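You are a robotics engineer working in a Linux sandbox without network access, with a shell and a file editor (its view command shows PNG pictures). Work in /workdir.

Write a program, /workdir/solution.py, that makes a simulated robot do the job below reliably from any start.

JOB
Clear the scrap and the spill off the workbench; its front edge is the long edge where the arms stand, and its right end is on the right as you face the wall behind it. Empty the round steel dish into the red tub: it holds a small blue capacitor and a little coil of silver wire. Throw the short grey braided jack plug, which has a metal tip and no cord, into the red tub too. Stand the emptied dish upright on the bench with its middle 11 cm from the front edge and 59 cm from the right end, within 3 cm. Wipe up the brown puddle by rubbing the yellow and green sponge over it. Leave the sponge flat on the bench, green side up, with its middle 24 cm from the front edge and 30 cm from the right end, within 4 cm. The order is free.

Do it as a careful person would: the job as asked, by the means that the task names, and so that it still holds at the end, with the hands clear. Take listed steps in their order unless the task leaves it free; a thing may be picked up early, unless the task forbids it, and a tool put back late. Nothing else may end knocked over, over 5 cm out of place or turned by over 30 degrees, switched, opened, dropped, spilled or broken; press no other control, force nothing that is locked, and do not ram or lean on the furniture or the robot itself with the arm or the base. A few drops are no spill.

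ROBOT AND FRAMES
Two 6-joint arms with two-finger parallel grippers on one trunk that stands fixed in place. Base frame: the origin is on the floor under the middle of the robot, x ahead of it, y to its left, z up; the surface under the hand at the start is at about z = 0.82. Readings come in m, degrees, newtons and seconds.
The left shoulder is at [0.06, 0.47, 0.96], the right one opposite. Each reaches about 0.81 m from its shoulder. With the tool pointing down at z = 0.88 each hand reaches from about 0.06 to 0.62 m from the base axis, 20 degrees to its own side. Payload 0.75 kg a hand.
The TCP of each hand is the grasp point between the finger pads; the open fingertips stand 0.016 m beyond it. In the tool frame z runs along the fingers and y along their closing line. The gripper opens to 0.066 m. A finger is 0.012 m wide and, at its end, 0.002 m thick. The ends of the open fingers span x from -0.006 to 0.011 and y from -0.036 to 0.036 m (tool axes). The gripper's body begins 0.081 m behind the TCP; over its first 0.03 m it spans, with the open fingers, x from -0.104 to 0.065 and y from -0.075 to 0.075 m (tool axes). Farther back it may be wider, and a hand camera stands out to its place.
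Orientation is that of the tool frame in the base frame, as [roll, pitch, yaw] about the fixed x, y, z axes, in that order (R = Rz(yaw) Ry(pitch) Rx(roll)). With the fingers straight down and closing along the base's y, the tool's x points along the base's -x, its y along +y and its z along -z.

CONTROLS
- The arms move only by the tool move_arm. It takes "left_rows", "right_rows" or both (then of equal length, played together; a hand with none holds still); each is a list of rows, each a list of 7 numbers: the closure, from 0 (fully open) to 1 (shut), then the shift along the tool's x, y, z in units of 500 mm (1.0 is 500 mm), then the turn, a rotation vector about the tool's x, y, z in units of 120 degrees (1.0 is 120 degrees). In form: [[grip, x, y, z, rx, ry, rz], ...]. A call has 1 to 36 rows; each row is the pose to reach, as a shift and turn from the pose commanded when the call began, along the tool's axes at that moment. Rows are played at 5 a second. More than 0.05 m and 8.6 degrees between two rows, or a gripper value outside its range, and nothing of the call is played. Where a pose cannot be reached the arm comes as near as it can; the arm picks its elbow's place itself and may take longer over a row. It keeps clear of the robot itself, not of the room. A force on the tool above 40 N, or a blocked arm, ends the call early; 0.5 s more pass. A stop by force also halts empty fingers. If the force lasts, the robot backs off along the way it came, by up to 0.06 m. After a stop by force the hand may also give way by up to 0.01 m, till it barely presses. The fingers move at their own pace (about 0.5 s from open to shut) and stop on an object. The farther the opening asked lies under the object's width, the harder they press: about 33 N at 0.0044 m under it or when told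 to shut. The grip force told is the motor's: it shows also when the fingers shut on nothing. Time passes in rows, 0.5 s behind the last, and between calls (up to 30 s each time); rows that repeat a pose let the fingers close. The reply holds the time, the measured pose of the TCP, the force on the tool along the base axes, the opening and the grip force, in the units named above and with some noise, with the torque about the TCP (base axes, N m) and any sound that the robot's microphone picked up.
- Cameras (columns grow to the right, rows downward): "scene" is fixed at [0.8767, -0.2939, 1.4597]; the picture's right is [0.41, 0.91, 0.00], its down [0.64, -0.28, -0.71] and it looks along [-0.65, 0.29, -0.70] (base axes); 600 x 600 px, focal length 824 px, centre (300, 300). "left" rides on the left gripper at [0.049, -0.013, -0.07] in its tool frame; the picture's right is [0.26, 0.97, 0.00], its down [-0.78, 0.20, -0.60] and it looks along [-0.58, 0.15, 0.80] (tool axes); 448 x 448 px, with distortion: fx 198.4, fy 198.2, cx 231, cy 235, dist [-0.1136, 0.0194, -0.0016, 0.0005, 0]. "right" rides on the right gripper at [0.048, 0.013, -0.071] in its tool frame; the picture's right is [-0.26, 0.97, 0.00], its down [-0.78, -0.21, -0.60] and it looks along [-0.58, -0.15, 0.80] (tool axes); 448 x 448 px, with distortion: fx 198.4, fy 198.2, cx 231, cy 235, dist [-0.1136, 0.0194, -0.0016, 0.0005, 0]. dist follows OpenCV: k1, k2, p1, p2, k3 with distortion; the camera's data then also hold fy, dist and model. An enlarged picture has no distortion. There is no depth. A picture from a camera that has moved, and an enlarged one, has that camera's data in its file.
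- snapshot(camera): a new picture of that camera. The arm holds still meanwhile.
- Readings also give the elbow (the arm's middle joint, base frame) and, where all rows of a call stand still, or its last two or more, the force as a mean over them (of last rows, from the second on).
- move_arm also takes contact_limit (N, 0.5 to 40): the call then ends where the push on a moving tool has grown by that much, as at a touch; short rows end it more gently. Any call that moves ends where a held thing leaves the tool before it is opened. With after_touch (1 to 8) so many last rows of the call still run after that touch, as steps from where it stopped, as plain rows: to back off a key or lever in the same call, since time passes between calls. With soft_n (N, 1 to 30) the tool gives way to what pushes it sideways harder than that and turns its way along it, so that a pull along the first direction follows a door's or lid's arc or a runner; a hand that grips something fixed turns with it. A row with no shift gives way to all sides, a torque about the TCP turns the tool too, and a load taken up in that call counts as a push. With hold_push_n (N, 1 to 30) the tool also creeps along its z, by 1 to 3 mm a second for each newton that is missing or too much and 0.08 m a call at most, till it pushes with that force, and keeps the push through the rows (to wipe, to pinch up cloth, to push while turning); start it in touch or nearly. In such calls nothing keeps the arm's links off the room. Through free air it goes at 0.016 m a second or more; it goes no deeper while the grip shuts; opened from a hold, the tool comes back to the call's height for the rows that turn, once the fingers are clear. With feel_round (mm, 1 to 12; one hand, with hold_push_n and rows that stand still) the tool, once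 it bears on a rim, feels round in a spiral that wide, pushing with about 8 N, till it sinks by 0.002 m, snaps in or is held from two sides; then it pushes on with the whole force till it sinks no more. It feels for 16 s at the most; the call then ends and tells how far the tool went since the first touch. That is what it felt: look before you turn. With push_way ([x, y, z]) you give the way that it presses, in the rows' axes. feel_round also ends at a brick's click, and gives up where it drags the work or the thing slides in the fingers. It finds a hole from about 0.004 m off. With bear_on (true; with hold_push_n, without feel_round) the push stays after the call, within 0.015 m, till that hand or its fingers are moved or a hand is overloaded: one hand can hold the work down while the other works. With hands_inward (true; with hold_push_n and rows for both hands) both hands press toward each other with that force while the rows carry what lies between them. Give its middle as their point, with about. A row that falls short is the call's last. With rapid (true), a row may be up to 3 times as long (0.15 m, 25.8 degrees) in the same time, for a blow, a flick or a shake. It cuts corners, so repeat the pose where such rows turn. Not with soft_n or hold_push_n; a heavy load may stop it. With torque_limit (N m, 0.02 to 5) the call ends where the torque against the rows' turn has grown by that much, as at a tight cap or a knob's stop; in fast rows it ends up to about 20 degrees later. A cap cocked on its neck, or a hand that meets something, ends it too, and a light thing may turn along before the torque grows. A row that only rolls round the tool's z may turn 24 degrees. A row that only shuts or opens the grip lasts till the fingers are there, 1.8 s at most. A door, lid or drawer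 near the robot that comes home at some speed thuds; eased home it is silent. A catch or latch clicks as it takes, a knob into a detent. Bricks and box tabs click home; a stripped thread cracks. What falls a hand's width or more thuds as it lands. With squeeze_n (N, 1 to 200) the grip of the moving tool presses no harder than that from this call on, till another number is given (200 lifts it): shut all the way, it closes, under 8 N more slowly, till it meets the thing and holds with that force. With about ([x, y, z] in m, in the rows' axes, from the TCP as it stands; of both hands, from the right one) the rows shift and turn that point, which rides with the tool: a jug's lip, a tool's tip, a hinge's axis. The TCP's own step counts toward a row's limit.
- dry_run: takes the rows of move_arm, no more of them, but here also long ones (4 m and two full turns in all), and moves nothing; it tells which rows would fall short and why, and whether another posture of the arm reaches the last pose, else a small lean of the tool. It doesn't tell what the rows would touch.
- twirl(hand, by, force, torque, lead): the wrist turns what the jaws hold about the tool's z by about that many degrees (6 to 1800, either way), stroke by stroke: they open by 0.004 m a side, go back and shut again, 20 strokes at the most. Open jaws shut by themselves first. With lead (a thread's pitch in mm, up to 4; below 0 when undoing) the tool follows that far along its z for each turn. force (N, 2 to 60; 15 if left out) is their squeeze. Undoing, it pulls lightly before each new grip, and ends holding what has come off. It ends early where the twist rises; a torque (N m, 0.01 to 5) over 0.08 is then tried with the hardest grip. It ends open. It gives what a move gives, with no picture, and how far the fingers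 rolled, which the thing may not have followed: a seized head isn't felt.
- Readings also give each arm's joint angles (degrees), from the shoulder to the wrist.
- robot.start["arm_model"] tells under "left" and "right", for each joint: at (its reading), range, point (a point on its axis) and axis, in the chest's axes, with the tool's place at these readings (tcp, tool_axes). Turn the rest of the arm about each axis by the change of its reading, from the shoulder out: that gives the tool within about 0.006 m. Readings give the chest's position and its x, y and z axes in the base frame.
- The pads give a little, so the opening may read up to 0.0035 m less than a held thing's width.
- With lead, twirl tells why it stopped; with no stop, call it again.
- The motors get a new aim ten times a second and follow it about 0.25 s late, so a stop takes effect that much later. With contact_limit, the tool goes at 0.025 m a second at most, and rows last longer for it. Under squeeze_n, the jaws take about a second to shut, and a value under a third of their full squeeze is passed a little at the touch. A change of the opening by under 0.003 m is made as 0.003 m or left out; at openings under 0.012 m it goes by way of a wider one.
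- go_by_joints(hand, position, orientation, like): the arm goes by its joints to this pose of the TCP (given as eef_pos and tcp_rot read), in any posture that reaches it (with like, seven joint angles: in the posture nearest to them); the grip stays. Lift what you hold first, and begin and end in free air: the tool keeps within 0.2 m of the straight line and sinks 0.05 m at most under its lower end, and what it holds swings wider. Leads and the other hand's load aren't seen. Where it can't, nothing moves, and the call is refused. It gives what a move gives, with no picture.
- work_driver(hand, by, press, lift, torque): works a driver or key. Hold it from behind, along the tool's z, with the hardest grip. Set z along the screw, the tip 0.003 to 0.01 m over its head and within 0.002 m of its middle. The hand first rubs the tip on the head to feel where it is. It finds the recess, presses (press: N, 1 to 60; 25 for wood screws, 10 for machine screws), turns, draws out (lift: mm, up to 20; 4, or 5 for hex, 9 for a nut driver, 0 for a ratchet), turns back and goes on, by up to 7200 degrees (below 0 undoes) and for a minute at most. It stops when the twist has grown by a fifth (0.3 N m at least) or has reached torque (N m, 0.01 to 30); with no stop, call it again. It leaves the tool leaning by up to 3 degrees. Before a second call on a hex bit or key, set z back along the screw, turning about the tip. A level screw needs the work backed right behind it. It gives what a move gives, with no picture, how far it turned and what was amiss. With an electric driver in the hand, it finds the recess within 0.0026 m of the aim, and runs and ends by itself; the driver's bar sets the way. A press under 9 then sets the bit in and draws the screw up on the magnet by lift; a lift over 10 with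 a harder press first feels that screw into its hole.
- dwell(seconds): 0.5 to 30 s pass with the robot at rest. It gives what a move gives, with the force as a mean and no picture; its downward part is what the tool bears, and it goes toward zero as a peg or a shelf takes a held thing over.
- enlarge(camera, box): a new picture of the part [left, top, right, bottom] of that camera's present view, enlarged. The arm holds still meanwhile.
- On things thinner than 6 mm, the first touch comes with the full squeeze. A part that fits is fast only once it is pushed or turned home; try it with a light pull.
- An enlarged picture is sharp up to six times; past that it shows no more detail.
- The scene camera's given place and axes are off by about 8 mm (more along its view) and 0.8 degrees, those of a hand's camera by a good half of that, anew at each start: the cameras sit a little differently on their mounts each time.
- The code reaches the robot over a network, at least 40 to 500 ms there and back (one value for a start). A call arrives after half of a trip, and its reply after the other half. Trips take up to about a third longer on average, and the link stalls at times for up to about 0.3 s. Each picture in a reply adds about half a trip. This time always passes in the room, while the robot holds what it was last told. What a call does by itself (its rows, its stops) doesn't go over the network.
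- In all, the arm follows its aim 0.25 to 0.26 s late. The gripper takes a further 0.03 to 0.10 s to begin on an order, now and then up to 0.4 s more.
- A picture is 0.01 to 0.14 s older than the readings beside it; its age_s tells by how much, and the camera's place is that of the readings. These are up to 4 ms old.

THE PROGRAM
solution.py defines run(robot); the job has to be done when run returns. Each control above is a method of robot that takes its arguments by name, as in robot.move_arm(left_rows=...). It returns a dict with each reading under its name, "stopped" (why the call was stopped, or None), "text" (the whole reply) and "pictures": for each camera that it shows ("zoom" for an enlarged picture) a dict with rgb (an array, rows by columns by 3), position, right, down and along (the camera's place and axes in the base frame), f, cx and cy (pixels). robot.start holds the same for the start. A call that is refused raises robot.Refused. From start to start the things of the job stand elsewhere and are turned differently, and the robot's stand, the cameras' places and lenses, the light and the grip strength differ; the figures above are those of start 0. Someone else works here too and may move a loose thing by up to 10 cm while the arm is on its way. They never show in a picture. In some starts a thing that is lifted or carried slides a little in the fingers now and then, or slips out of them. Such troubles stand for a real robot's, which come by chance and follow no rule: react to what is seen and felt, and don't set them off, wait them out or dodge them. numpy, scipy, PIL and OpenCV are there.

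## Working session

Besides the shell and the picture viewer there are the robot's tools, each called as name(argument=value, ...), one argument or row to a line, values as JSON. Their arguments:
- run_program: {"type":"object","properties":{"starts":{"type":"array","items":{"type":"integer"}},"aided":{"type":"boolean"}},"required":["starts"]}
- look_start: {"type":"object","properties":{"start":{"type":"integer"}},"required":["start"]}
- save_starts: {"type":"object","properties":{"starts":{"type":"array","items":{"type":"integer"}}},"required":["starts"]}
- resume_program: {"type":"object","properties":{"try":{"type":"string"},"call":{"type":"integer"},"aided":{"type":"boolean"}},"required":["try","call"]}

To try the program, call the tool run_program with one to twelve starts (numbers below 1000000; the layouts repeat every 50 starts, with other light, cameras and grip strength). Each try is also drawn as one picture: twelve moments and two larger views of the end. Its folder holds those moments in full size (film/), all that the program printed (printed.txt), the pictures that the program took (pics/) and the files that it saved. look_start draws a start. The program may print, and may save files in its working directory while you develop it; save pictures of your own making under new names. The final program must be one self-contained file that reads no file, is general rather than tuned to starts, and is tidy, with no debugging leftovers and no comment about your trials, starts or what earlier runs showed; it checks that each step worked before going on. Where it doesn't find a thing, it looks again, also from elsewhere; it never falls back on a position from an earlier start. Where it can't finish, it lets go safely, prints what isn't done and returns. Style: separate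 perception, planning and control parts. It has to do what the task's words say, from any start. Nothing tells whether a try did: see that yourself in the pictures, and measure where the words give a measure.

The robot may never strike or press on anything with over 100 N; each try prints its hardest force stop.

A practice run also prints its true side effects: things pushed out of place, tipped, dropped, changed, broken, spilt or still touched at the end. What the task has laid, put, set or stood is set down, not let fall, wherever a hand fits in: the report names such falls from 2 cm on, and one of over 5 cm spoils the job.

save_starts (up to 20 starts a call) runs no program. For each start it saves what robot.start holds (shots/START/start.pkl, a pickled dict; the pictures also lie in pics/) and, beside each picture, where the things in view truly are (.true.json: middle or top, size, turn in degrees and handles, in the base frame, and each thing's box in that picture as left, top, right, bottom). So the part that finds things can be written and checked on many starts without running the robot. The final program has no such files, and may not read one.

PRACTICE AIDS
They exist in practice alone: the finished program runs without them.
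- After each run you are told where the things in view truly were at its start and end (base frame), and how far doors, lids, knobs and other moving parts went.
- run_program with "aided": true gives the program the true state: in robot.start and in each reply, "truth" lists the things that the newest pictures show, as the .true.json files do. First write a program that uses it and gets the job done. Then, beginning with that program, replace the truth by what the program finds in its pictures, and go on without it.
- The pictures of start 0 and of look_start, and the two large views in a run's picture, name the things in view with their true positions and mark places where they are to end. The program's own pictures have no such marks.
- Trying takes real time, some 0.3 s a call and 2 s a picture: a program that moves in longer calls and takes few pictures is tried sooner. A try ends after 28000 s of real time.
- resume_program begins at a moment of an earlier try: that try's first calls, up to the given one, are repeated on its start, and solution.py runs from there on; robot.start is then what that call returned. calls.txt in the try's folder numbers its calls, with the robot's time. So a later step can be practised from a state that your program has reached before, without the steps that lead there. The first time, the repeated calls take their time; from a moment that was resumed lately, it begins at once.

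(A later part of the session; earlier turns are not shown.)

run_program(
  starts=[700,721,727,731,734,737,741,745],
  aided=true,
)

```text
start 700: the program ran to its end; ended at 590 s after 245 calls; force stops 0; side effects: none; picture: runs/051_start700/film.png
truly, at the start (base frame, m): blue capacitor middle [0.497, -0.124, 0.83], turned -90.0 degrees; red battery recycling tub middle [0.468, 0.02, 0.847], turned 34.0 degrees; tinned wire coil middle [0.465, -0.13, 0.827], turned -90.0 degrees; braided jack plug middle [0.398, 0.142, 0.824], turned 158.0 degrees; steel dish middle [0.48, -0.13, 0.834], turned -90.0 degrees; workbench front strip top [0.365, 0.35, 0.82], turned -90.0 degrees; sponge middle [0.46, -0.232, 0.836]; bench cleaner bottle trigger middle [0.55, -0.439, 1.0], turned to -0.0 degrees (shut 0.0, open 20.0); microfibre cloth middle [0.368, -0.382, 0.823], its own corners [[0.275, -0.285, 0.823], [0.269, -0.47, 0.823], [0.455, -0.477, 0.823], [0.461, -0.291, 0.823]], 100% lying open; bench cleaner bottle middle [0.55, -0.47, 0.932], turned -90.0 degrees; green filter board middle [0.6, -0.08, 0.826], turned -82.0 degrees; flux brush middle [0.581, -0.37, 0.828], turned -10.0 degrees; flux pen's cap middle [0.642, -0.231, 0.826], turned 0.0 degrees; battery pack middle [0.606, 0.242, 0.829], turned -89.0 degrees; back cover middle [0.61, 0.234, 0.824], turned -89.0 degrees; flux pen middle [0.642, -0.184, 0.826], turned 0.0 degrees
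truly, at the end (base frame, m): blue capacitor middle [0.455, 0.049, 0.828], turned -15.0 degrees; red battery recycling tub middle [0.468, 0.02, 0.847], turned 34.0 degrees; tinned wire coil middle [0.467, 0.034, 0.829], turned 10.0 degrees; braided jack plug middle [0.47, 0.017, 0.826], turned 137.0 degrees; steel dish middle [0.352, 0.049, 0.834], turned -34.0 degrees; sponge middle [0.48, -0.239, 0.836]; bench cleaner bottle trigger middle [0.55, -0.439, 1.0], turned to -0.0 degrees (shut 0.0, open 20.0); microfibre cloth middle [0.368, -0.382, 0.823], its own corners [[0.275, -0.285, 0.823], [0.269, -0.47, 0.823], [0.455, -0.477, 0.823], [0.461, -0.291, 0.823]], 100% lying open; bench cleaner bottle middle [0.55, -0.47, 0.932], turned -90.0 degrees; white battery wire middle [0.582, 0.316, 0.842]; black battery wire middle [0.584, 0.316, 0.843]; open radio middle [0.61, 0.406, 0.845], turned -90.0 degrees; flux brush middle [0.581, -0.37, 0.828], turned -10.0 degrees
truly, parts that move: bench cleaner bottle trigger turns from 0 (shut) to 20 (open) degrees: -0 at the start, -0 to -0 on the way, -0 at the end; temperature dial turns from -135 (shut) to 135 (open) degrees: -45 at the start, -45 to -45 on the way, -45 at the end
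spill at [ 0.57 -0.12]
Done.

start 721: the program ran to its end; ended at 1200 s after 556 calls; force stops 1, the hardest at 40 N; side effects: none; picture: runs/051_start721/film.png
truly, at the start (base frame, m): blue capacitor middle [0.497, -0.074, 0.83], turned -90.0 degrees; red battery recycling tub middle [0.469, 0.05, 0.847], turned 70.0 degrees; tinned wire coil middle [0.465, -0.08, 0.827], turned -90.0 degrees; braided jack plug middle [0.35, 0.227, 0.824], turned -136.0 degrees; steel dish middle [0.48, -0.08, 0.834], turned -90.0 degrees; workbench front strip top [0.365, 0.4, 0.82], turned -90.0 degrees; sponge middle [0.338, -0.169, 0.836]; bench cleaner bottle trigger middle [0.55, -0.389, 1.0], turned to -0.0 degrees (shut 0.0, open 20.0); microfibre cloth middle [0.368, -0.332, 0.823], its own corners [[0.275, -0.234, 0.823], [0.269, -0.42, 0.823], [0.455, -0.427, 0.823], [0.461, -0.241, 0.823]], 100% lying open; bench cleaner bottle middle [0.55, -0.42, 0.932], turned -90.0 degrees; green filter board middle [0.6, -0.03, 0.826], turned -82.0 degrees
truly, at the end (base frame, m): blue capacitor middle [0.492, 0.07, 0.828], turned -142.0 degrees; red battery recycling tub middle [0.469, 0.05, 0.847], turned 70.0 degrees; tinned wire coil middle [0.467, 0.026, 0.825], turned 177.0 degrees; braided jack plug middle [0.472, 0.048, 0.826], turned 136.0 degrees; steel dish middle [0.351, 0.097, 0.834], turned -74.0 degrees; workbench front strip top [0.365, 0.4, 0.82], turned -90.0 degrees; sponge middle [0.481, -0.19, 0.836]; bench cleaner bottle trigger middle [0.55, -0.389, 1.0], turned to -0.0 degrees (shut 0.0, open 20.0); microfibre cloth middle [0.368, -0.332, 0.823], its own corners [[0.275, -0.235, 0.823], [0.269, -0.42, 0.823],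 [0.455, -0.427, 0.823], [0.46, -0.241, 0.823]], 100% lying open; bench cleaner bottle middle [0.55, -0.42, 0.932], turned -90.0 degrees; white battery wire middle [0.582, 0.366, 0.842]; open radio middle [0.61, 0.456, 0.845], turned -90.0 degrees; flux brush middle [0.581, -0.32, 0.828], turned -10.0 degrees; battery pack middle [0.605, 0.293, 0.829], turned -89.0 degrees
truly, parts that move: bench cleaner bottle trigger turns from 0 (shut) to 20 (open) degrees: -0 at the start, -0 to -0 on the way, -0 at the end
spill at [ 0.41 -0.04]
gather_capacitor: there is no way to take the capacitor
gather_capacitor: there is no way to take the capacitor
gather_capacitor: there is no way to take the capacitor
gather_coil: the fingers missed the coil
gather_coil: the coil is nowhere to be seen
Done.

start 727: the program ran to its end; ended at 1462 s after 572 calls; force stops 0; side effects: none; picture: runs/051_start727/film.png
truly, at the start (base frame, m): blue capacitor middle [0.497, -0.024, 0.83], turned -90.0 degrees; red battery recycling tub middle [0.467, 0.121, 0.847], turned 29.0 degrees; tinned wire coil middle [0.465, -0.03, 0.827], turned -90.0 degrees; braided jack plug middle [0.407, 0.329, 0.824], turned 143.0 degrees; steel dish middle [0.48, -0.03, 0.834], turned -90.0 degrees; workbench front strip top [0.365, 0.45, 0.82], turned -90.0 degrees; sponge middle [0.3, -0.12, 0.836]; microfibre cloth middle [0.368, -0.282, 0.823], its own corners [[0.275, -0.184, 0.823], [0.269, -0.37, 0.823], [0.455, -0.377, 0.823], [0.461, -0.191, 0.823]], 100% lying open; bench cleaner bottle trigger middle [0.55, -0.339, 1.0], turned to -0.0 degrees (shut 0.0, open 20.0); green filter board middle [0.6, 0.02, 0.826], turned -82.0 degrees; bench cleaner bottle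 middle [0.55, -0.37, 0.932], turned -90.0 degrees; battery pack middle [0.605, 0.343, 0.829], turned -89.0 degrees; back cover middle [0.61, 0.334, 0.824], turned -89.0 degrees; flux pen middle [0.642, -0.083, 0.826], turned 0.0 degrees; flux pen's cap middle [0.642, -0.131, 0.826], turned 0.0 degrees
truly, at the end (base frame, m): blue capacitor middle [0.469, 0.101, 0.828], turned 143.0 degrees; red battery recycling tub middle [0.467, 0.121, 0.847], turned 29.0 degrees; tinned wire coil middle [0.319, 0.102, 0.823], turned 172.0 degrees; braided jack plug middle [0.482, 0.118, 0.826], turned 137.0 degrees; steel dish middle [0.352, 0.15, 0.834], turned -133.0 degrees; workbench front strip top [0.365, 0.45, 0.82], turned -90.0 degrees; sponge middle [0.481, -0.14, 0.836]; bench cleaner bottle trigger middle [0.55, -0.339, 1.0], turned to -0.0 degrees (shut 0.0, open 20.0); microfibre cloth middle [0.368, -0.282, 0.823], its own corners [[0.275, -0.184, 0.823], [0.269, -0.37, 0.823], [0.455, -0.377, 0.823], [0.461, -0.191, 0.823]], 100% lying open; bench cleaner bottle middle [0.55, -0.37, 0.932], turned -90.0 degrees; open radio middle [0.61, 0.506, 0.845], turned -90.0 degrees; battery pack middle [0.605, 0.343, 0.829], turned -89.0 degrees; back cover middle [0.61, 0.334, 0.824], turned -89.0 degrees
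truly, parts that move: bench cleaner bottle trigger turns from 0 (shut) to 20 (open) degrees: -0 at the start, -0 to -0 on the way, -0 at the end
spill at [0.42 0.05]
gather_coil: the coil is nowhere to be seen
gather_coil: the coil is nowhere to be seen
gather_coil: the coil is nowhere to be seen
gather_coil: the coil is nowhere to be seen
gather_coil: the coil is nowhere to be seen
Not done: the coil is not seen in the tub.

start 731: the program ran to its end; ended at 5995 s after 2397 calls; force stops 0; side effects: sponge tipped; sponge was laid on the spill, not wiped over it; picture: runs/051_start731/film.png
truly, at the start (base frame, m): blue capacitor middle [0.547, -0.074, 0.83], turned -90.0 degrees; red battery recycling tub middle [0.512, 0.105, 0.847], turned 179.0 degrees; tinned wire coil middle [0.515, -0.08, 0.827], turned -90.0 degrees; braided jack plug middle [0.347, 0.166, 0.824], turned -88.0 degrees; steel dish middle [0.53, -0.08, 0.834], turned -90.0 degrees; sponge middle [0.497, -0.172, 0.836]; microfibre cloth middle [0.418, -0.332, 0.823], its own corners [[0.325, -0.235, 0.823], [0.319, -0.42, 0.823], [0.505, -0.427, 0.823], [0.511, -0.241, 0.823]], 100% lying open; bench cleaner bottle trigger middle [0.6, -0.389, 1.0], turned to -0.0 degrees (shut 0.0, open 20.0); bench cleaner bottle middle [0.6, -0.42, 0.932], turned -90.0 degrees; flux brush middle [0.631, -0.32, 0.828], turned -10.0 degrees; flux pen's cap middle [0.692, -0.181, 0.826], turned 0.0 degrees; green filter board middle [0.65, -0.03, 0.826], turned -82.0 degrees; flux pen middle [0.692, -0.134, 0.826], turned 0.0 degrees; soldering iron middle [0.786, -0.2, 0.9], turned 0.0 degrees
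truly, at the end (base frame, m): blue capacitor middle [0.492, 0.112, 0.828], turned -95.0 degrees; red battery recycling tub middle [0.512, 0.105, 0.847], turned 179.0 degrees; tinned wire coil middle [0.38, -0.001, 0.823], turned -52.0 degrees; braided jack plug middle [0.518, 0.099, 0.826], turned -40.0 degrees; steel dish middle [0.402, 0.1, 0.834], turned -98.0 degrees; sponge middle [0.49, -0.182, 0.853]; battery pack middle [0.656, 0.292, 0.829], turned -89.0 degrees; back cover middle [0.66, 0.284, 0.824], turned -89.0 degrees; open radio middle [0.66, 0.456, 0.845], turned -90.0 degrees; silicone work mat middle [0.718, 0.392, 0.822], turned -87.0 degrees; precision screwdriver middle [0.735, 0.184, 0.825], turned -131.0 degrees; microfibre cloth middle [0.418, -0.332, 0.823], its own corners [[0.325, -0.235, 0.823], [0.319, -0.42, 0.823], [0.505, -0.427, 0.823], [0.511, -0.241, 0.823]], 100% lying open; small hex driver middle [0.743, 0.128, 0.826], turned -154.0 degrees; bench cleaner bottle trigger middle [0.6, -0.389, 1.0], turned to -0.0 degrees (shut 0.0, open 20.0); bench cleaner bottle middle [0.6, -0.42, 0.932], turned -90.0 degrees; aerial end panel middle [0.827, 0.256, 0.822], turned -101.0 degrees
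truly, parts that move: bench cleaner bottle trigger turns from 0 (shut) to 20 (open) degrees: -0 at the start, -0 to -0 on the way, -0 at the end
spill at [ 0.59 -0.21]
empty_dish: the left arm refused a move: row 1 steps farther than a row can; nothing moved
spill at [ 0.59 -0.21]
empty_dish: the left arm refused a move: row 1 steps farther than a row can; nothing moved
gather_coil: the coil is out of sight
gather_coil: the coil is out of sight
gather_coil: the coil is out of sight
wipe: the fingers missed the sponge
wipe: the sponge is nowhere to be seen
wipe: the sponge is nowhere to be seen
lay_sponge: the sponge is nowhere to be seen
lay_sponge: the sponge is nowhere to be seen
lay_sponge: the sponge is nowhere to be seen
gather_coil: there is no way to bring the coil to the tub
gather_coil: the coil is nowhere to be seen
wipe: the sponge is nowhere to be seen
wipe: the sponge is nowhere to be seen
wipe: the sponge is nowhere to be seen
lay_sponge: the sponge is nowhere to be seen
lay_sponge: the sponge is nowhere to be seen
lay_sponge: the sponge is nowhere to be seen
Not done: the coil is not seen in the tub; the puddle is not wiped up; the sponge doesn't lie green side up at its place.

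start 734: the program ran to its end; ended at 575 s after 242 calls; force stops 0; side effects: none; picture: runs/051_start734/film.png
truly, at the start (base frame, m): blue capacitor middle [0.497, -0.074, 0.83], turned -90.0 degrees; red battery recycling tub middle [0.476, 0.103, 0.847], turned -59.0 degrees; tinned wire coil middle [0.465, -0.08, 0.827], turned -90.0 degrees; braided jack plug middle [0.386, 0.149, 0.824], turned 120.0 degrees; steel dish middle [0.48, -0.08, 0.834], turned -90.0 degrees; workbench front strip top [0.365, 0.4, 0.82], turned -90.0 degrees; sponge middle [0.286, -0.162, 0.836]; microfibre cloth middle [0.368, -0.332, 0.823], its own corners [[0.275, -0.234, 0.823], [0.269, -0.42, 0.823], [0.455, -0.427, 0.823], [0.461, -0.241, 0.823]], 100% lying open; bench cleaner bottle trigger middle [0.55, -0.389, 1.0], turned to -0.0 degrees (shut 0.0, open 20.0); bench cleaner bottle middle [0.55, -0.42, 0.932], turned -90.0 degrees; green filter board middle [0.6, -0.03, 0.826], turned -82.0 degrees; flux brush middle [0.581, -0.32, 0.828], turned -10.0 degrees; flux pen's cap middle [0.642, -0.181, 0.826], turned 0.0 degrees; battery pack middle [0.605, 0.293, 0.829], turned -89.0 degrees; back cover middle [0.61, 0.284, 0.824], turned -89.0 degrees
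truly, at the end (base frame, m): blue capacitor middle [0.455, 0.112, 0.828], turned -138.0 degrees; red battery recycling tub middle [0.476, 0.103, 0.847], turned -59.0 degrees; tinned wire coil middle [0.447, 0.087, 0.825], turned -92.0 degrees; braided jack plug middle [0.496, 0.096, 0.826], turned 108.0 degrees; steel dish middle [0.354, 0.1, 0.834], turned -60.0 degrees; sponge middle [0.484, -0.191, 0.836]; bench cleaner bottle trigger middle [0.55, -0.389, 1.0], turned to -0.0 degrees (shut 0.0, open 20.0); microfibre cloth middle [0.368, -0.332, 0.823], its own corners [[0.275, -0.234, 0.823], [0.269, -0.42, 0.823], [0.455, -0.427, 0.823], [0.461, -0.241, 0.823]], 100% lying open; bench cleaner bottle middle [0.55, -0.42, 0.932], turned -90.0 degrees; white battery wire middle [0.582, 0.366, 0.842]; black battery wire middle [0.584, 0.366, 0.843]; open radio middle [0.61, 0.456, 0.845], turned -90.0 degrees; flux brush middle [0.581, -0.32, 0.828], turned -10.0 degrees; battery pack middle [0.605, 0.293, 0.829], turned -89.0 degrees
truly, parts that move: bench cleaner bottle trigger turns from 0 (shut) to 20 (open) degrees: -0 at the start, -0 to -0 on the way, -0 at the end
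spill at [0.4  0.01]
Done.

start 737: the program ran to its end; ended at 821 s after 345 calls; force stops 0; side effects: none; picture: runs/051_start737/film.png
truly, at the start (base frame, m): blue capacitor middle [0.547, -0.124, 0.83], turned -90.0 degrees; red battery recycling tub middle [0.534, 0.028, 0.847], turned 64.0 degrees; tinned wire coil middle [0.515, -0.13, 0.827], turned -90.0 degrees; braided jack plug middle [0.525, 0.173, 0.824], turned 4.0 degrees; steel dish middle [0.53, -0.13, 0.834], turned -90.0 degrees; workbench front strip top [0.415, 0.35, 0.82], turned -90.0 degrees; sponge middle [0.37, -0.209, 0.836]; microfibre cloth middle [0.418, -0.382, 0.823], its own corners [[0.325, -0.285, 0.823], [0.319, -0.47, 0.823], [0.505, -0.477, 0.823], [0.511, -0.291, 0.823]], 100% lying open; bench cleaner bottle trigger middle [0.6, -0.439, 1.0], turned to -0.0 degrees (shut 0.0, open 20.0); green filter board middle [0.65, -0.08, 0.826], turned -82.0 degrees; flux pen middle [0.692, -0.184, 0.826], turned 0.0 degrees
truly, at the end (base frame, m): blue capacitor middle [0.575, 0.04, 0.837], turned 159.0 degrees; red battery recycling tub middle [0.534, 0.028, 0.847], turned 64.0 degrees; tinned wire coil middle [0.534, 0.026, 0.825], turned 75.0 degrees; braided jack plug middle [0.527, -0.001, 0.826], turned -32.0 degrees; steel dish middle [0.401, 0.052, 0.834], turned -41.0 degrees; sponge middle [0.529, -0.238, 0.836]; microfibre cloth middle [0.418, -0.382, 0.823], its own corners [[0.325, -0.285, 0.823], [0.319, -0.47, 0.823], [0.505, -0.477, 0.823], [0.511, -0.291, 0.823]], 100% lying open; bench cleaner bottle trigger middle [0.6, -0.439, 1.0], turned to -0.0 degrees (shut 0.0, open 20.0); bench cleaner bottle middle [0.6, -0.47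, 0.932], turned -90.0 degrees
truly, parts that move: bench cleaner bottle trigger turns from 0 (shut) to 20 (open) degrees: -0 at the start, -0 to -0 on the way, -0 at the end
spill at [ 0.47 -0.02]
gather_coil: the dish is not where it was seen
Done.

start 741: the program ran to its end; ended at 660 s after 318 calls; force stops 0; side effects: none; picture: runs/051_start741/film.png
truly, at the start (base frame, m): blue capacitor middle [0.497, -0.074, 0.83], turned -90.0 degrees; red battery recycling tub middle [0.457, 0.165, 0.847], turned -73.0 degrees; tinned wire coil middle [0.465, -0.08, 0.827], turned -90.0 degrees; braided jack plug middle [0.307, 0.129, 0.824], turned -77.0 degrees; steel dish middle [0.48, -0.08, 0.834], turned -90.0 degrees; workbench front strip top [0.365, 0.4, 0.82], turned -90.0 degrees; sponge middle [0.341, -0.18, 0.836]; microfibre cloth middle [0.368, -0.332, 0.823], its own corners [[0.275, -0.235, 0.823], [0.269, -0.42, 0.823], [0.455, -0.427, 0.823], [0.461, -0.241, 0.823]], 100% lying open; bench cleaner bottle middle [0.55, -0.42, 0.932], turned -90.0 degrees; green filter board middle [0.6, -0.03, 0.826], turned -82.0 degrees; flux pen's cap middle [0.642, -0.181, 0.826], turned 0.0 degrees; flux pen middle [0.642, -0.134, 0.826], turned 0.0 degrees; flux brush middle [0.581, -0.32, 0.828], turned -10.0 degrees; soldering iron middle [0.736, -0.2, 0.9], turned 0.0 degrees
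truly, at the end (base frame, m): blue capacitor middle [0.454, 0.188, 0.833], turned -10.0 degrees; red battery recycling tub middle [0.457, 0.165, 0.847], turned -73.0 degrees; tinned wire coil middle [0.468, 0.189, 0.825], turned 150.0 degrees; braided jack plug middle [0.455, 0.165, 0.826], turned -67.0 degrees; steel dish middle [0.351, 0.099, 0.834], turned -49.0 degrees; workbench front strip top [0.365, 0.4, 0.82], turned -90.0 degrees; sponge middle [0.481, -0.188, 0.836]; bench cleaner bottle trigger middle [0.55, -0.389, 1.0], turned to -0.0 degrees (shut 0.0, open 20.0); microfibre cloth middle [0.368, -0.332, 0.823], its own corners [[0.275, -0.235, 0.823], [0.269, -0.42, 0.823], [0.455, -0.427, 0.823], [0.461, -0.241, 0.823]], 100% lying open; bench cleaner bottle middle [0.55, -0.42, 0.932], turned -90.0 degrees; white battery wire middle [0.582, 0.366, 0.842]; black battery wire middle [0.584, 0.366, 0.843]; open radio middle [0.61, 0.456, 0.845], turned -90.0 degrees; flux brush middle [0.581, -0.32, 0.828], turned -10.0 degrees; battery pack middle [0.606, 0.292, 0.829], turned -89.0 degrees
truly, parts that move: bench cleaner bottle trigger turns from 0 (shut) to 20 (open) degrees: -0 at the start, -0 to -0 on the way, -0 at the end
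spill at [0.49 0.01]
gather_capacitor: there is no way to take the capacitor
gather_capacitor: there is no way to take the capacitor
gather_capacitor: there is no way to take the capacitor
Done.

start 745: the program ran to its end; ended at 585 s after 239 calls; force stops 0; side effects: none; picture: runs/051_start745/film.png
truly, at the start (base frame, m): blue capacitor middle [0.497, -0.074, 0.83], turned -90.0 degrees; red battery recycling tub middle [0.471, 0.063, 0.847], turned -64.0 degrees; tinned wire coil middle [0.465, -0.08, 0.827], turned -90.0 degrees; braided jack plug middle [0.343, 0.107, 0.824], turned -174.0 degrees; steel dish middle [0.48, -0.08, 0.834], turned -90.0 degrees; workbench front strip top [0.365, 0.4, 0.82], turned -90.0 degrees; sponge middle [0.359, -0.164, 0.836]; microfibre cloth middle [0.368, -0.332, 0.823], its own corners [[0.275, -0.235, 0.823], [0.269, -0.42, 0.823], [0.455, -0.427, 0.823], [0.461, -0.241, 0.823]], 100% lying open; bench cleaner bottle trigger middle [0.55, -0.389, 1.0], turned to -0.0 degrees (shut 0.0, open 20.0); bench cleaner bottle middle [0.55, -0.42, 0.932], turned -90.0 degrees; green filter board middle [0.6, -0.03, 0.826], turned -82.0 degrees; flux brush middle [0.581, -0.32, 0.828], turned -10.0 degrees
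truly, at the end (base frame, m): blue capacitor middle [0.494, 0.071, 0.828], turned 103.0 degrees; red battery recycling tub middle [0.471, 0.063, 0.847], turned -64.0 degrees; tinned wire coil middle [0.472, 0.097, 0.829], turned 10.0 degrees; braided jack plug middle [0.465, 0.059, 0.826], turned 104.0 degrees; steel dish middle [0.351, 0.103, 0.834], turned -43.0 degrees; workbench front strip top [0.365, 0.4, 0.82], turned -90.0 degrees; sponge middle [0.48, -0.188, 0.836]; bench cleaner bottle trigger middle [0.55, -0.389, 1.0], turned to -0.0 degrees (shut 0.0, open 20.0); microfibre cloth middle [0.368, -0.332, 0.823], its own corners [[0.275, -0.235, 0.823], [0.269, -0.42, 0.823], [0.455, -0.427, 0.823], [0.461, -0.241, 0.823]], 100% lying open; bench cleaner bottle middle [0.55, -0.42, 0.932], turned -90.0 degrees; open radio middle [0.61, 0.456, 0.845], turned -90.0 degrees; flux brush middle [0.581, -0.32, 0.828], turned -10.0 degrees; battery pack middle [0.606, 0.292, 0.829], turned -89.0 degrees
truly, parts that move: bench cleaner bottle trigger turns from 0 (shut) to 20 (open) degrees: -0 at the start, -0 to -0 on the way, -0 at the end
spill at [ 0.4 -0.1]
Done.
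```

```bash
cd /workdir; ls; ls src dev; cat dev/build.sh; wc -l src/*.py; cat runs/051_start731/notes.txt | tail -80
```

```text
dev
pics
runs
shots
solution.py
src
start0
dev:
a.txt
an1.py
an2.py
base0.py
build.sh
cam.py
cams.py
coil.pkl
coil_data.py
dishdata.py
e1.py
e2.py
e3.py
e4.py
edge_start0.pkl
edge_start1.pkl
edge_start2.pkl
edge_start3.pkl
edge_start4.pkl
edge_start5.pkl
edge_start6.pkl
edge_start7.pkl
edge_start8.pkl
edge_start9.pkl
edgedata.py
ends.py
exp1.py
exp2.py
exp3.py
exp4.py
exp_cling.py
exp_half.py
exp_resume.py
exp_spill.py
exp_spill2.py
exp_tub.py
final_v1.py
final_v2.py
final_v3.py
fing.py
force.npy
held.pkl
held_data.py
held_fit.py
held_fit2.py
helddata.py
hist.py
judge.py
lag2.py
lag3.py
lag4.py
lagdata.py
lib.py
m1.png
m2.png
map1.png
map4.png
mont.py
moved.py
other.py
p0.txt
p1.txt
play_013_start14.pkl
play_013_start2.pkl
play_013_start5.pkl
play_013_start6.pkl
play_013_start8.pkl
play_013_start9.pkl
plugdata.py
pm.py
pud.pkl
pud.py
pud2.py
pud3.py
pud4.py
pud5.py
rec.py
reg.py
replay.py
shots.py
src_v1
sub.py
summ.py
survey
survey_data.py
t0.py
t1.py
t2.py
t3.py
t4.py
t_152.py
t_42.py
t_cap.py
t_clut.py
t_coil0.py
t_coil1.py
t_coil2.py
t_corner.py
t_dish.py
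t_dish2.py
t_dish3.py
t_dish4.py
t_dish5.py
t_dishgrip.py
t_edge.py
t_edge2.py
t_edge_prep.py
t_edge_show.py
t_elbow.py
t_force.py
t_fz.py
t_held.py
t_held2.py
t_hue.py
t_loc.py
t_park.py
t_pinch.py
t_plan.py
t_plat.py
t_plat2.py
t_plug.py
t_plug2.py
t_plug3.py
t_plug4.py
t_pud.py
t_ranges.py
t_rough.py
t_scene.py
t_screen.py
t_sp.py
t_tub.py
t_tub2.py
t_tub3.py
t_tub4.py
t_var.py
tail.py
truth.py
tub.pkl
tub2.pkl
tub2_old.pkl
tub3.pkl
tub_data.py
tub_data2.py

src:
00_head.py
10_see.py
15_things.py
20_plan.py
30_control.py
40_job.py
cd /workdir; if [ "$1" = final ]; then cat src/*.py > solution.py; else cat src/*.py dev/rec.py dev/tail.py $1 > solution.py; fi; python -B -c "import solution"; rm -rf __pycache__
  178 src/00_head.py
  375 src/10_see.py
  287 src/15_things.py
  424 src/20_plan.py
  195 src/30_control.py
  492 src/40_job.py
 1951 total
2339 5830.2 route 0.7718 1.012
2340 5839.5     moved right Pose([ 0.3395 -0.2132  1.0112] yaw -53.1 tilt 30.0) err [ 0.9 -2.8 -0.9] [0.  0.  0.2] F [12.6, 10.3, 2.3] w 0.0657
2341 5839.5   look right 55 Pose([ 0.34   -0.2164  1.0103] yaw -52.9 tilt 30.2) [ 0.1  1.8 -1.7] [-1.6 -0.5  2.7]
2342 5842.7     moved right Pose([ 0.3395 -0.2132  1.0112] yaw -53.1 tilt 30.0) err [-1.8 -0.8 -5.9] [-0.4  0.5  0. ] F [-9.8, -8.7, -6.4] w 0.0657
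2343 5842.7   look right 54 Pose([ 0.3378 -0.2144  1.0055] yaw -53.1 tilt 29.4) [ 0.2  1.4 -1.5] [-1.6 -0.5  2.8]
2343 5842.7 find sponge NONE true [[0.49, -0.182, 0.853], None, None]
2343 5842.7 plan_view 0.2558 right Pose([ 0.495  -0.2226  1.0112] yaw -67.5 tilt 30.0)
2343 5842.7 route 0.7478 1.011
2344 5851.3     moved right Pose([ 0.495  -0.2226  1.0112] yaw -67.5 tilt 30.0) err [ 0.1 -1.5  0.9] [-0.3  0.3 -0.3] F [-16.2, -8.1, -6] w 0.0657
2345 5851.3   look right 52 Pose([ 0.4956 -0.2232  1.0117] yaw -67.7 tilt 29.2) [ 0.6  2.2 -2. ] [-1.7 -0.1  2.7]
2346 5854.7     moved right Pose([ 0.495  -0.2226  1.0112] yaw -67.5 tilt 30.0) err [-0.1 -0.6 -0.6] [ 0.2  0.3 -0.3] F [17.7, 10.3, 3.7] w 0.0657
2347 5854.7   look right 62 Pose([ 0.4948 -0.2235  1.0105] yaw -67.9 tilt 29.9) [ 0.4  1.9 -2.1] [-1.7 -0.1  2.7]
2347 5854.7 find sponge NONE true [[0.49, -0.182, 0.853], None, None]
2347 5854.7 plan_view 0.5716 left Pose([0.4919 0.0531 1.0039] yaw 53.1 tilt 30.0)
2347 5854.7 route 0.7619 1.1
2349 5866.7     moved right Pose([ 0.2774 -0.4117  1.1   ] yaw 15.0 tilt 0.0) err [ 0.1 -1.4 -0. ] [ 0.  -0.   0.3] F [11.7, 4.3, 8] w 0.0657
2349 5866.7 route 0.7571 1.101
2351 5874.2     moved left Pose([0.4919 0.0531 1.0039] yaw 53.1 tilt 30.0) err [ 2.1 -0.6  2.6] [-0.1  0.1  0.1] F [-15.3, 14.9, -3.5] w 0.0657
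2352 5874.2   look left 68 Pose([0.4932 0.0521 1.0057] yaw 53.7 tilt 30.2) [-0.4 -3.2 -1.5] [ 0.  -0.7  2.4]
2353 5877.8     moved left Pose([0.4919 0.0531 1.0039] yaw 53.1 tilt 30.0) err [ 2.4 -1.  -0.4] [-0.5 -0.3  0.3] F [16.3, -14, 1.7] w 0.0657
2354 5877.8   look left 70 Pose([0.494  0.0519 1.0034] yaw 53.5 tilt 30.6) [-0.7 -3.4 -1.6] [-0.  -0.7  2.4]
2354 5877.8 find sponge NONE true [[0.49, -0.182, 0.853], None, None]
2354 5877.8 route 0.7338 1.1
2356 5888.7     moved left Pose([0.2192 0.311  1.1   ] yaw -45.0 tilt 0.0) err [-0.7 -0.2 -0.6] [0.  0.  0.1] F [9.4, -5.5, 6.2] w 0.0657
2357 5888.7 find sponge NONE true [[0.49, -0.182, 0.853], None, None]
2358 5888.7 find sponge NONE true [[0.49, -0.182, 0.853], None, None]
2359 5888.7 find sponge NONE true [[0.49, -0.182, 0.853], None, None]
2360 5888.7 find sponge NONE true [[0.49, -0.182, 0.853], None, None]
2361 5888.7 find sponge NONE true [[0.49, -0.182, 0.853], None, None]
2362 5888.7 find sponge NONE true [[0.49, -0.182, 0.853], None, None]
2363 5888.7 find sponge NONE true [[0.49, -0.182, 0.853], None, None]
2363 5888.7 plan_view 0.2507 right Pose([ 0.3395 -0.2132  1.0112] yaw -53.1 tilt 30.0)
2363 5888.7 route 0.7657 1.099
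2364 5901.5     moved right Pose([ 0.3395 -0.2132  1.0112] yaw -53.1 tilt 30.0) err [ 0.2 -0.1 -3. ] [-0.2  0.5  0.5] F [0.8, -0.9, 7] w 0.0657
2365 5901.5   look right 55 Pose([ 0.3394 -0.2136  1.0092] yaw -52.6 tilt 29.9) [ 0.1  1.6 -1.2] [-1.6 -0.6  2.7]
2366 5904.4     moved right Pose([ 0.3395 -0.2132  1.0112] yaw -53.1 tilt 30.0) err [-0.5 -0.4 -2.1] [-0.3  0.5 -0.1] F [-6.7, -5.5, -8.5] w 0.0657
2367 5904.4   look right 54 Pose([ 0.339  -0.2139  1.0086] yaw -53.2 tilt 29.4) [ 0.1  1.3 -1.8] [-1.6 -0.5  2.7]
2367 5904.4 find sponge NONE true [[0.49, -0.182, 0.853], None, None]
2367 5904.4 plan_view 0.25 left Pose([0.3418 0.0389 1.0022] yaw 38.7 tilt 20.0)
2367 5904.4 route 0.7545 1.1
2368 5915.0     moved right Pose([ 0.2774 -0.4117  1.1   ] yaw 15.0 tilt 0.0) err [-3.8  0.3  1.5] [ 0.2 -0.5 -0.6] F [1.1, 2.9, -10.5] w 0.0657
2368 5915.0 route 0.7287 1.1
2370 5921.7     moved left Pose([0.3418 0.0389 1.0022] yaw 38.7 tilt 20.0) err [0.1 0.8 0.4] [ 0.1 -0.1  0.1] F [-8.5, 14.1, -4.1] w 0.0657
2371 5921.7   look left 64 Pose([0.3422 0.0408 1.0024] yaw 38.5 tilt 20.0) [-0.4 -2.4 -1.8] [ 0.1 -1.1  2.4]
2372 5924.5     moved left Pose([0.3418 0.0389 1.0022] yaw 38.7 tilt 20.0) err [0.1 0.2 0.9] [-0.6  0.2  0.1] F [-9.4, 10.5, -3.8] w 0.0657
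2373 5924.5   look left 62 Pose([0.3423 0.039  1.003 ] yaw 39.0 tilt 20.3) [-0.1 -2.6 -1.8] [ 0.2 -1.1  2.4]
2373 5924.5 find sponge NONE true [[0.49, -0.182, 0.853], None, None]
2373 5924.5 plan_view 0.25 left Pose([0.3241 0.2804 1.0028] yaw 56.3 tilt 10.0)
2373 5924.5 route 0.7314 1.003
2374 5935.9     moved left Pose([0.3241 0.2804 1.0028] yaw 56.3 tilt 10.0) err [-1.3 -0.1  0.3] [ 0.2 -0.5 -0.3] F [9.9, -9.1, 1.5] w 0.0657
2375 5935.9   look left 68 Pose([0.3234 0.2811 1.0041] yaw 55.8 tilt 10.1) [ 0.5 -1.8 -0.8] [ 0.7 -1.3  2.2]
2376 5938.9     moved left Pose([0.3241 0.2804 1.0028] yaw 56.3 tilt 10.0) err [-0.8  1.5 -2.5] [0.3 0.4 0.2] F [-8.7, 3.8, -1.5] w 0.0657
2377 5938.9   look left 61 Pose([0.3236 0.2819 1.0002] yaw 56.5 tilt 9.5) [ 0.8 -1.8 -1. ] [ 0.7 -1.3  2.2]
2377 5938.9 find sponge NONE true [[0.49, -0.182, 0.853], None, None]
2377 5938.9 plan_view 0.2557 right Pose([ 0.495  -0.2226  1.0112] yaw -67.5 tilt 30.0)
2377 5938.9 route 0.7207 1.1
2379 5949.3     moved left Pose([0.2192 0.311  1.1   ] yaw -45.0 tilt 0.0) err [ 0.9  0.8 -0.1] [-0.2  0.  -0.1] F [2.3, 0.5, -9.6] w 0.0657
2379 5949.3 route 0.7707 1.106
2381 5955.6     moved right Pose([ 0.495  -0.2226  1.0112] yaw -67.5 tilt 30.0) err [ 1.2 -0.   1.1] [ 0.1  0.2 -0. ] F [-14.6, -9.5, -4.1] w 0.0657
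2382 5955.6   look right 62 Pose([ 0.4966 -0.2217  1.0122] yaw -67.6 tilt 29.5) [ 0.5  2.2 -1.9] [-1.7 -0.1  2.7]
2383 5959.4     moved right Pose([ 0.495  -0.2226  1.0112] yaw -67.5 tilt 30.0) err [0.5 0.5 0.1] [-0.1 -0.4 -0.1] F [18.8, 9.2, 2.9] w 0.0657
2384 5959.4   look right 52 Pose([ 0.4958 -0.2222  1.0113] yaw -67.5 tilt 30.2) [ 0.8  2.1 -1.9] [-1.7 -0.1  2.7]
2384 5959.4 find sponge NONE true [[0.49, -0.182, 0.853], None, None]
2384 5959.4 plan_view 0.5782 left Pose([0.4919 0.0531 1.0039] yaw 53.1 tilt 30.0)
2384 5959.4 route 0.7651 1.1
2386 5969.6     moved right Pose([ 0.2774 -0.4117  1.1   ] yaw 15.0 tilt 0.0) err [ 0.2 -0.7 -0.7] [-0.2  0.   0.1] F [12.4, 4.3, 7.5] w 0.0657
2386 5969.6 route 0.7637 1.103
2388 5977.1     moved left Pose([0.4919 0.0531 1.0039] yaw 53.1 tilt 30.0) err [0.1 0.2 1.8] [-0.  -0.2 -0.1] F [-14.8, 15.7, -4.1] w 0.0657
2389 5977.1   look left 68 Pose([0.4908 0.052  1.0051] yaw 53.7 tilt 30.3) [-0.4 -3.1 -1.6] [ 0.  -0.7  2.4]
2390 5980.5     moved left Pose([0.4919 0.0531 1.0039] yaw 53.1 tilt 30.0) err [ 0.8 -0.7  0.7] [0.  0.  0.1] F [-15.9, 15.3, -6.8] w 0.0657
2391 5980.5   look left 73 Pose([0.4926 0.0523 1.0046] yaw 53.2 tilt 30.0) [-0.5 -3.2 -1.5] [ 0.  -0.7  2.4]
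2391 5980.5 find sponge NONE true [[0.49, -0.182, 0.853], None, None]
2391 5980.5 plan_view 0.25 left Pose([0.4854 0.2782 1.0022] yaw 70.7 tilt 20.0)
2391 5980.5 route 0.7304 1.005
2392 5991.5     moved left Pose([0.4854 0.2782 1.0022] yaw 70.7 tilt 20.0) err [-0.5  0.3 -0.9] [ 0.  -0.1  0.1] F [15.9, -7, 0] w 0.0657
2393 5991.5   look left 69 Pose([0.4858 0.2792 1.0017] yaw 70.4 tilt 20.0) [ 0.4 -2.5 -1. ] [ 0.6 -1.   2.3]
2394 5994.5     moved left Pose([0.4854 0.2782 1.0022] yaw 70.7 tilt 20.0) err [-1.1  0.2 -0.3] [ 0.   0.1 -0.1] F [-1.9, -0.1, -6.7] w 0.0657
2395 5994.5   look left 69 Pose([0.4844 0.2783 1.0019] yaw 70.6 tilt 19.9) [ 0.5 -2.7 -0.9] [ 0.6 -1.   2.3]
2395 5994.5 find sponge NONE true [[0.49, -0.182, 0.853], None, None]
2395 5994.5 PRINT Not done: the coil is not seen in the tub; the puddle is not wiped up; the sponge doesn't lie green side up at its place.
```

```bash
cd /workdir; cat runs/051_start731/printed.txt
```

```text
spill at [ 0.59 -0.21]
empty_dish: the left arm refused a move: row 1 steps farther than a row can; nothing moved
spill at [ 0.59 -0.21]
empty_dish: the left arm refused a move: row 1 steps farther than a row can; nothing moved
gather_coil: the coil is out of sight
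gather_coil: the coil is out of sight
gather_coil: the coil is out of sight
wipe: the fingers missed the sponge
wipe: the sponge is nowhere to be seen
wipe: the sponge is nowhere to be seen
lay_sponge: the sponge is nowhere to be seen
lay_sponge: the sponge is nowhere to be seen
lay_sponge: the sponge is nowhere to be seen
gather_coil: there is no way to bring the coil to the tub
gather_coil: the coil is nowhere to be seen
wipe: the sponge is nowhere to be seen
wipe: the sponge is nowhere to be seen
wipe: the sponge is nowhere to be seen
lay_sponge: the sponge is nowhere to be seen
lay_sponge: the sponge is nowhere to be seen
lay_sponge: the sponge is nowhere to be seen
Not done: the coil is not seen in the tub; the puddle is not wiped up; the sponge doesn't lie green side up at its place.
```

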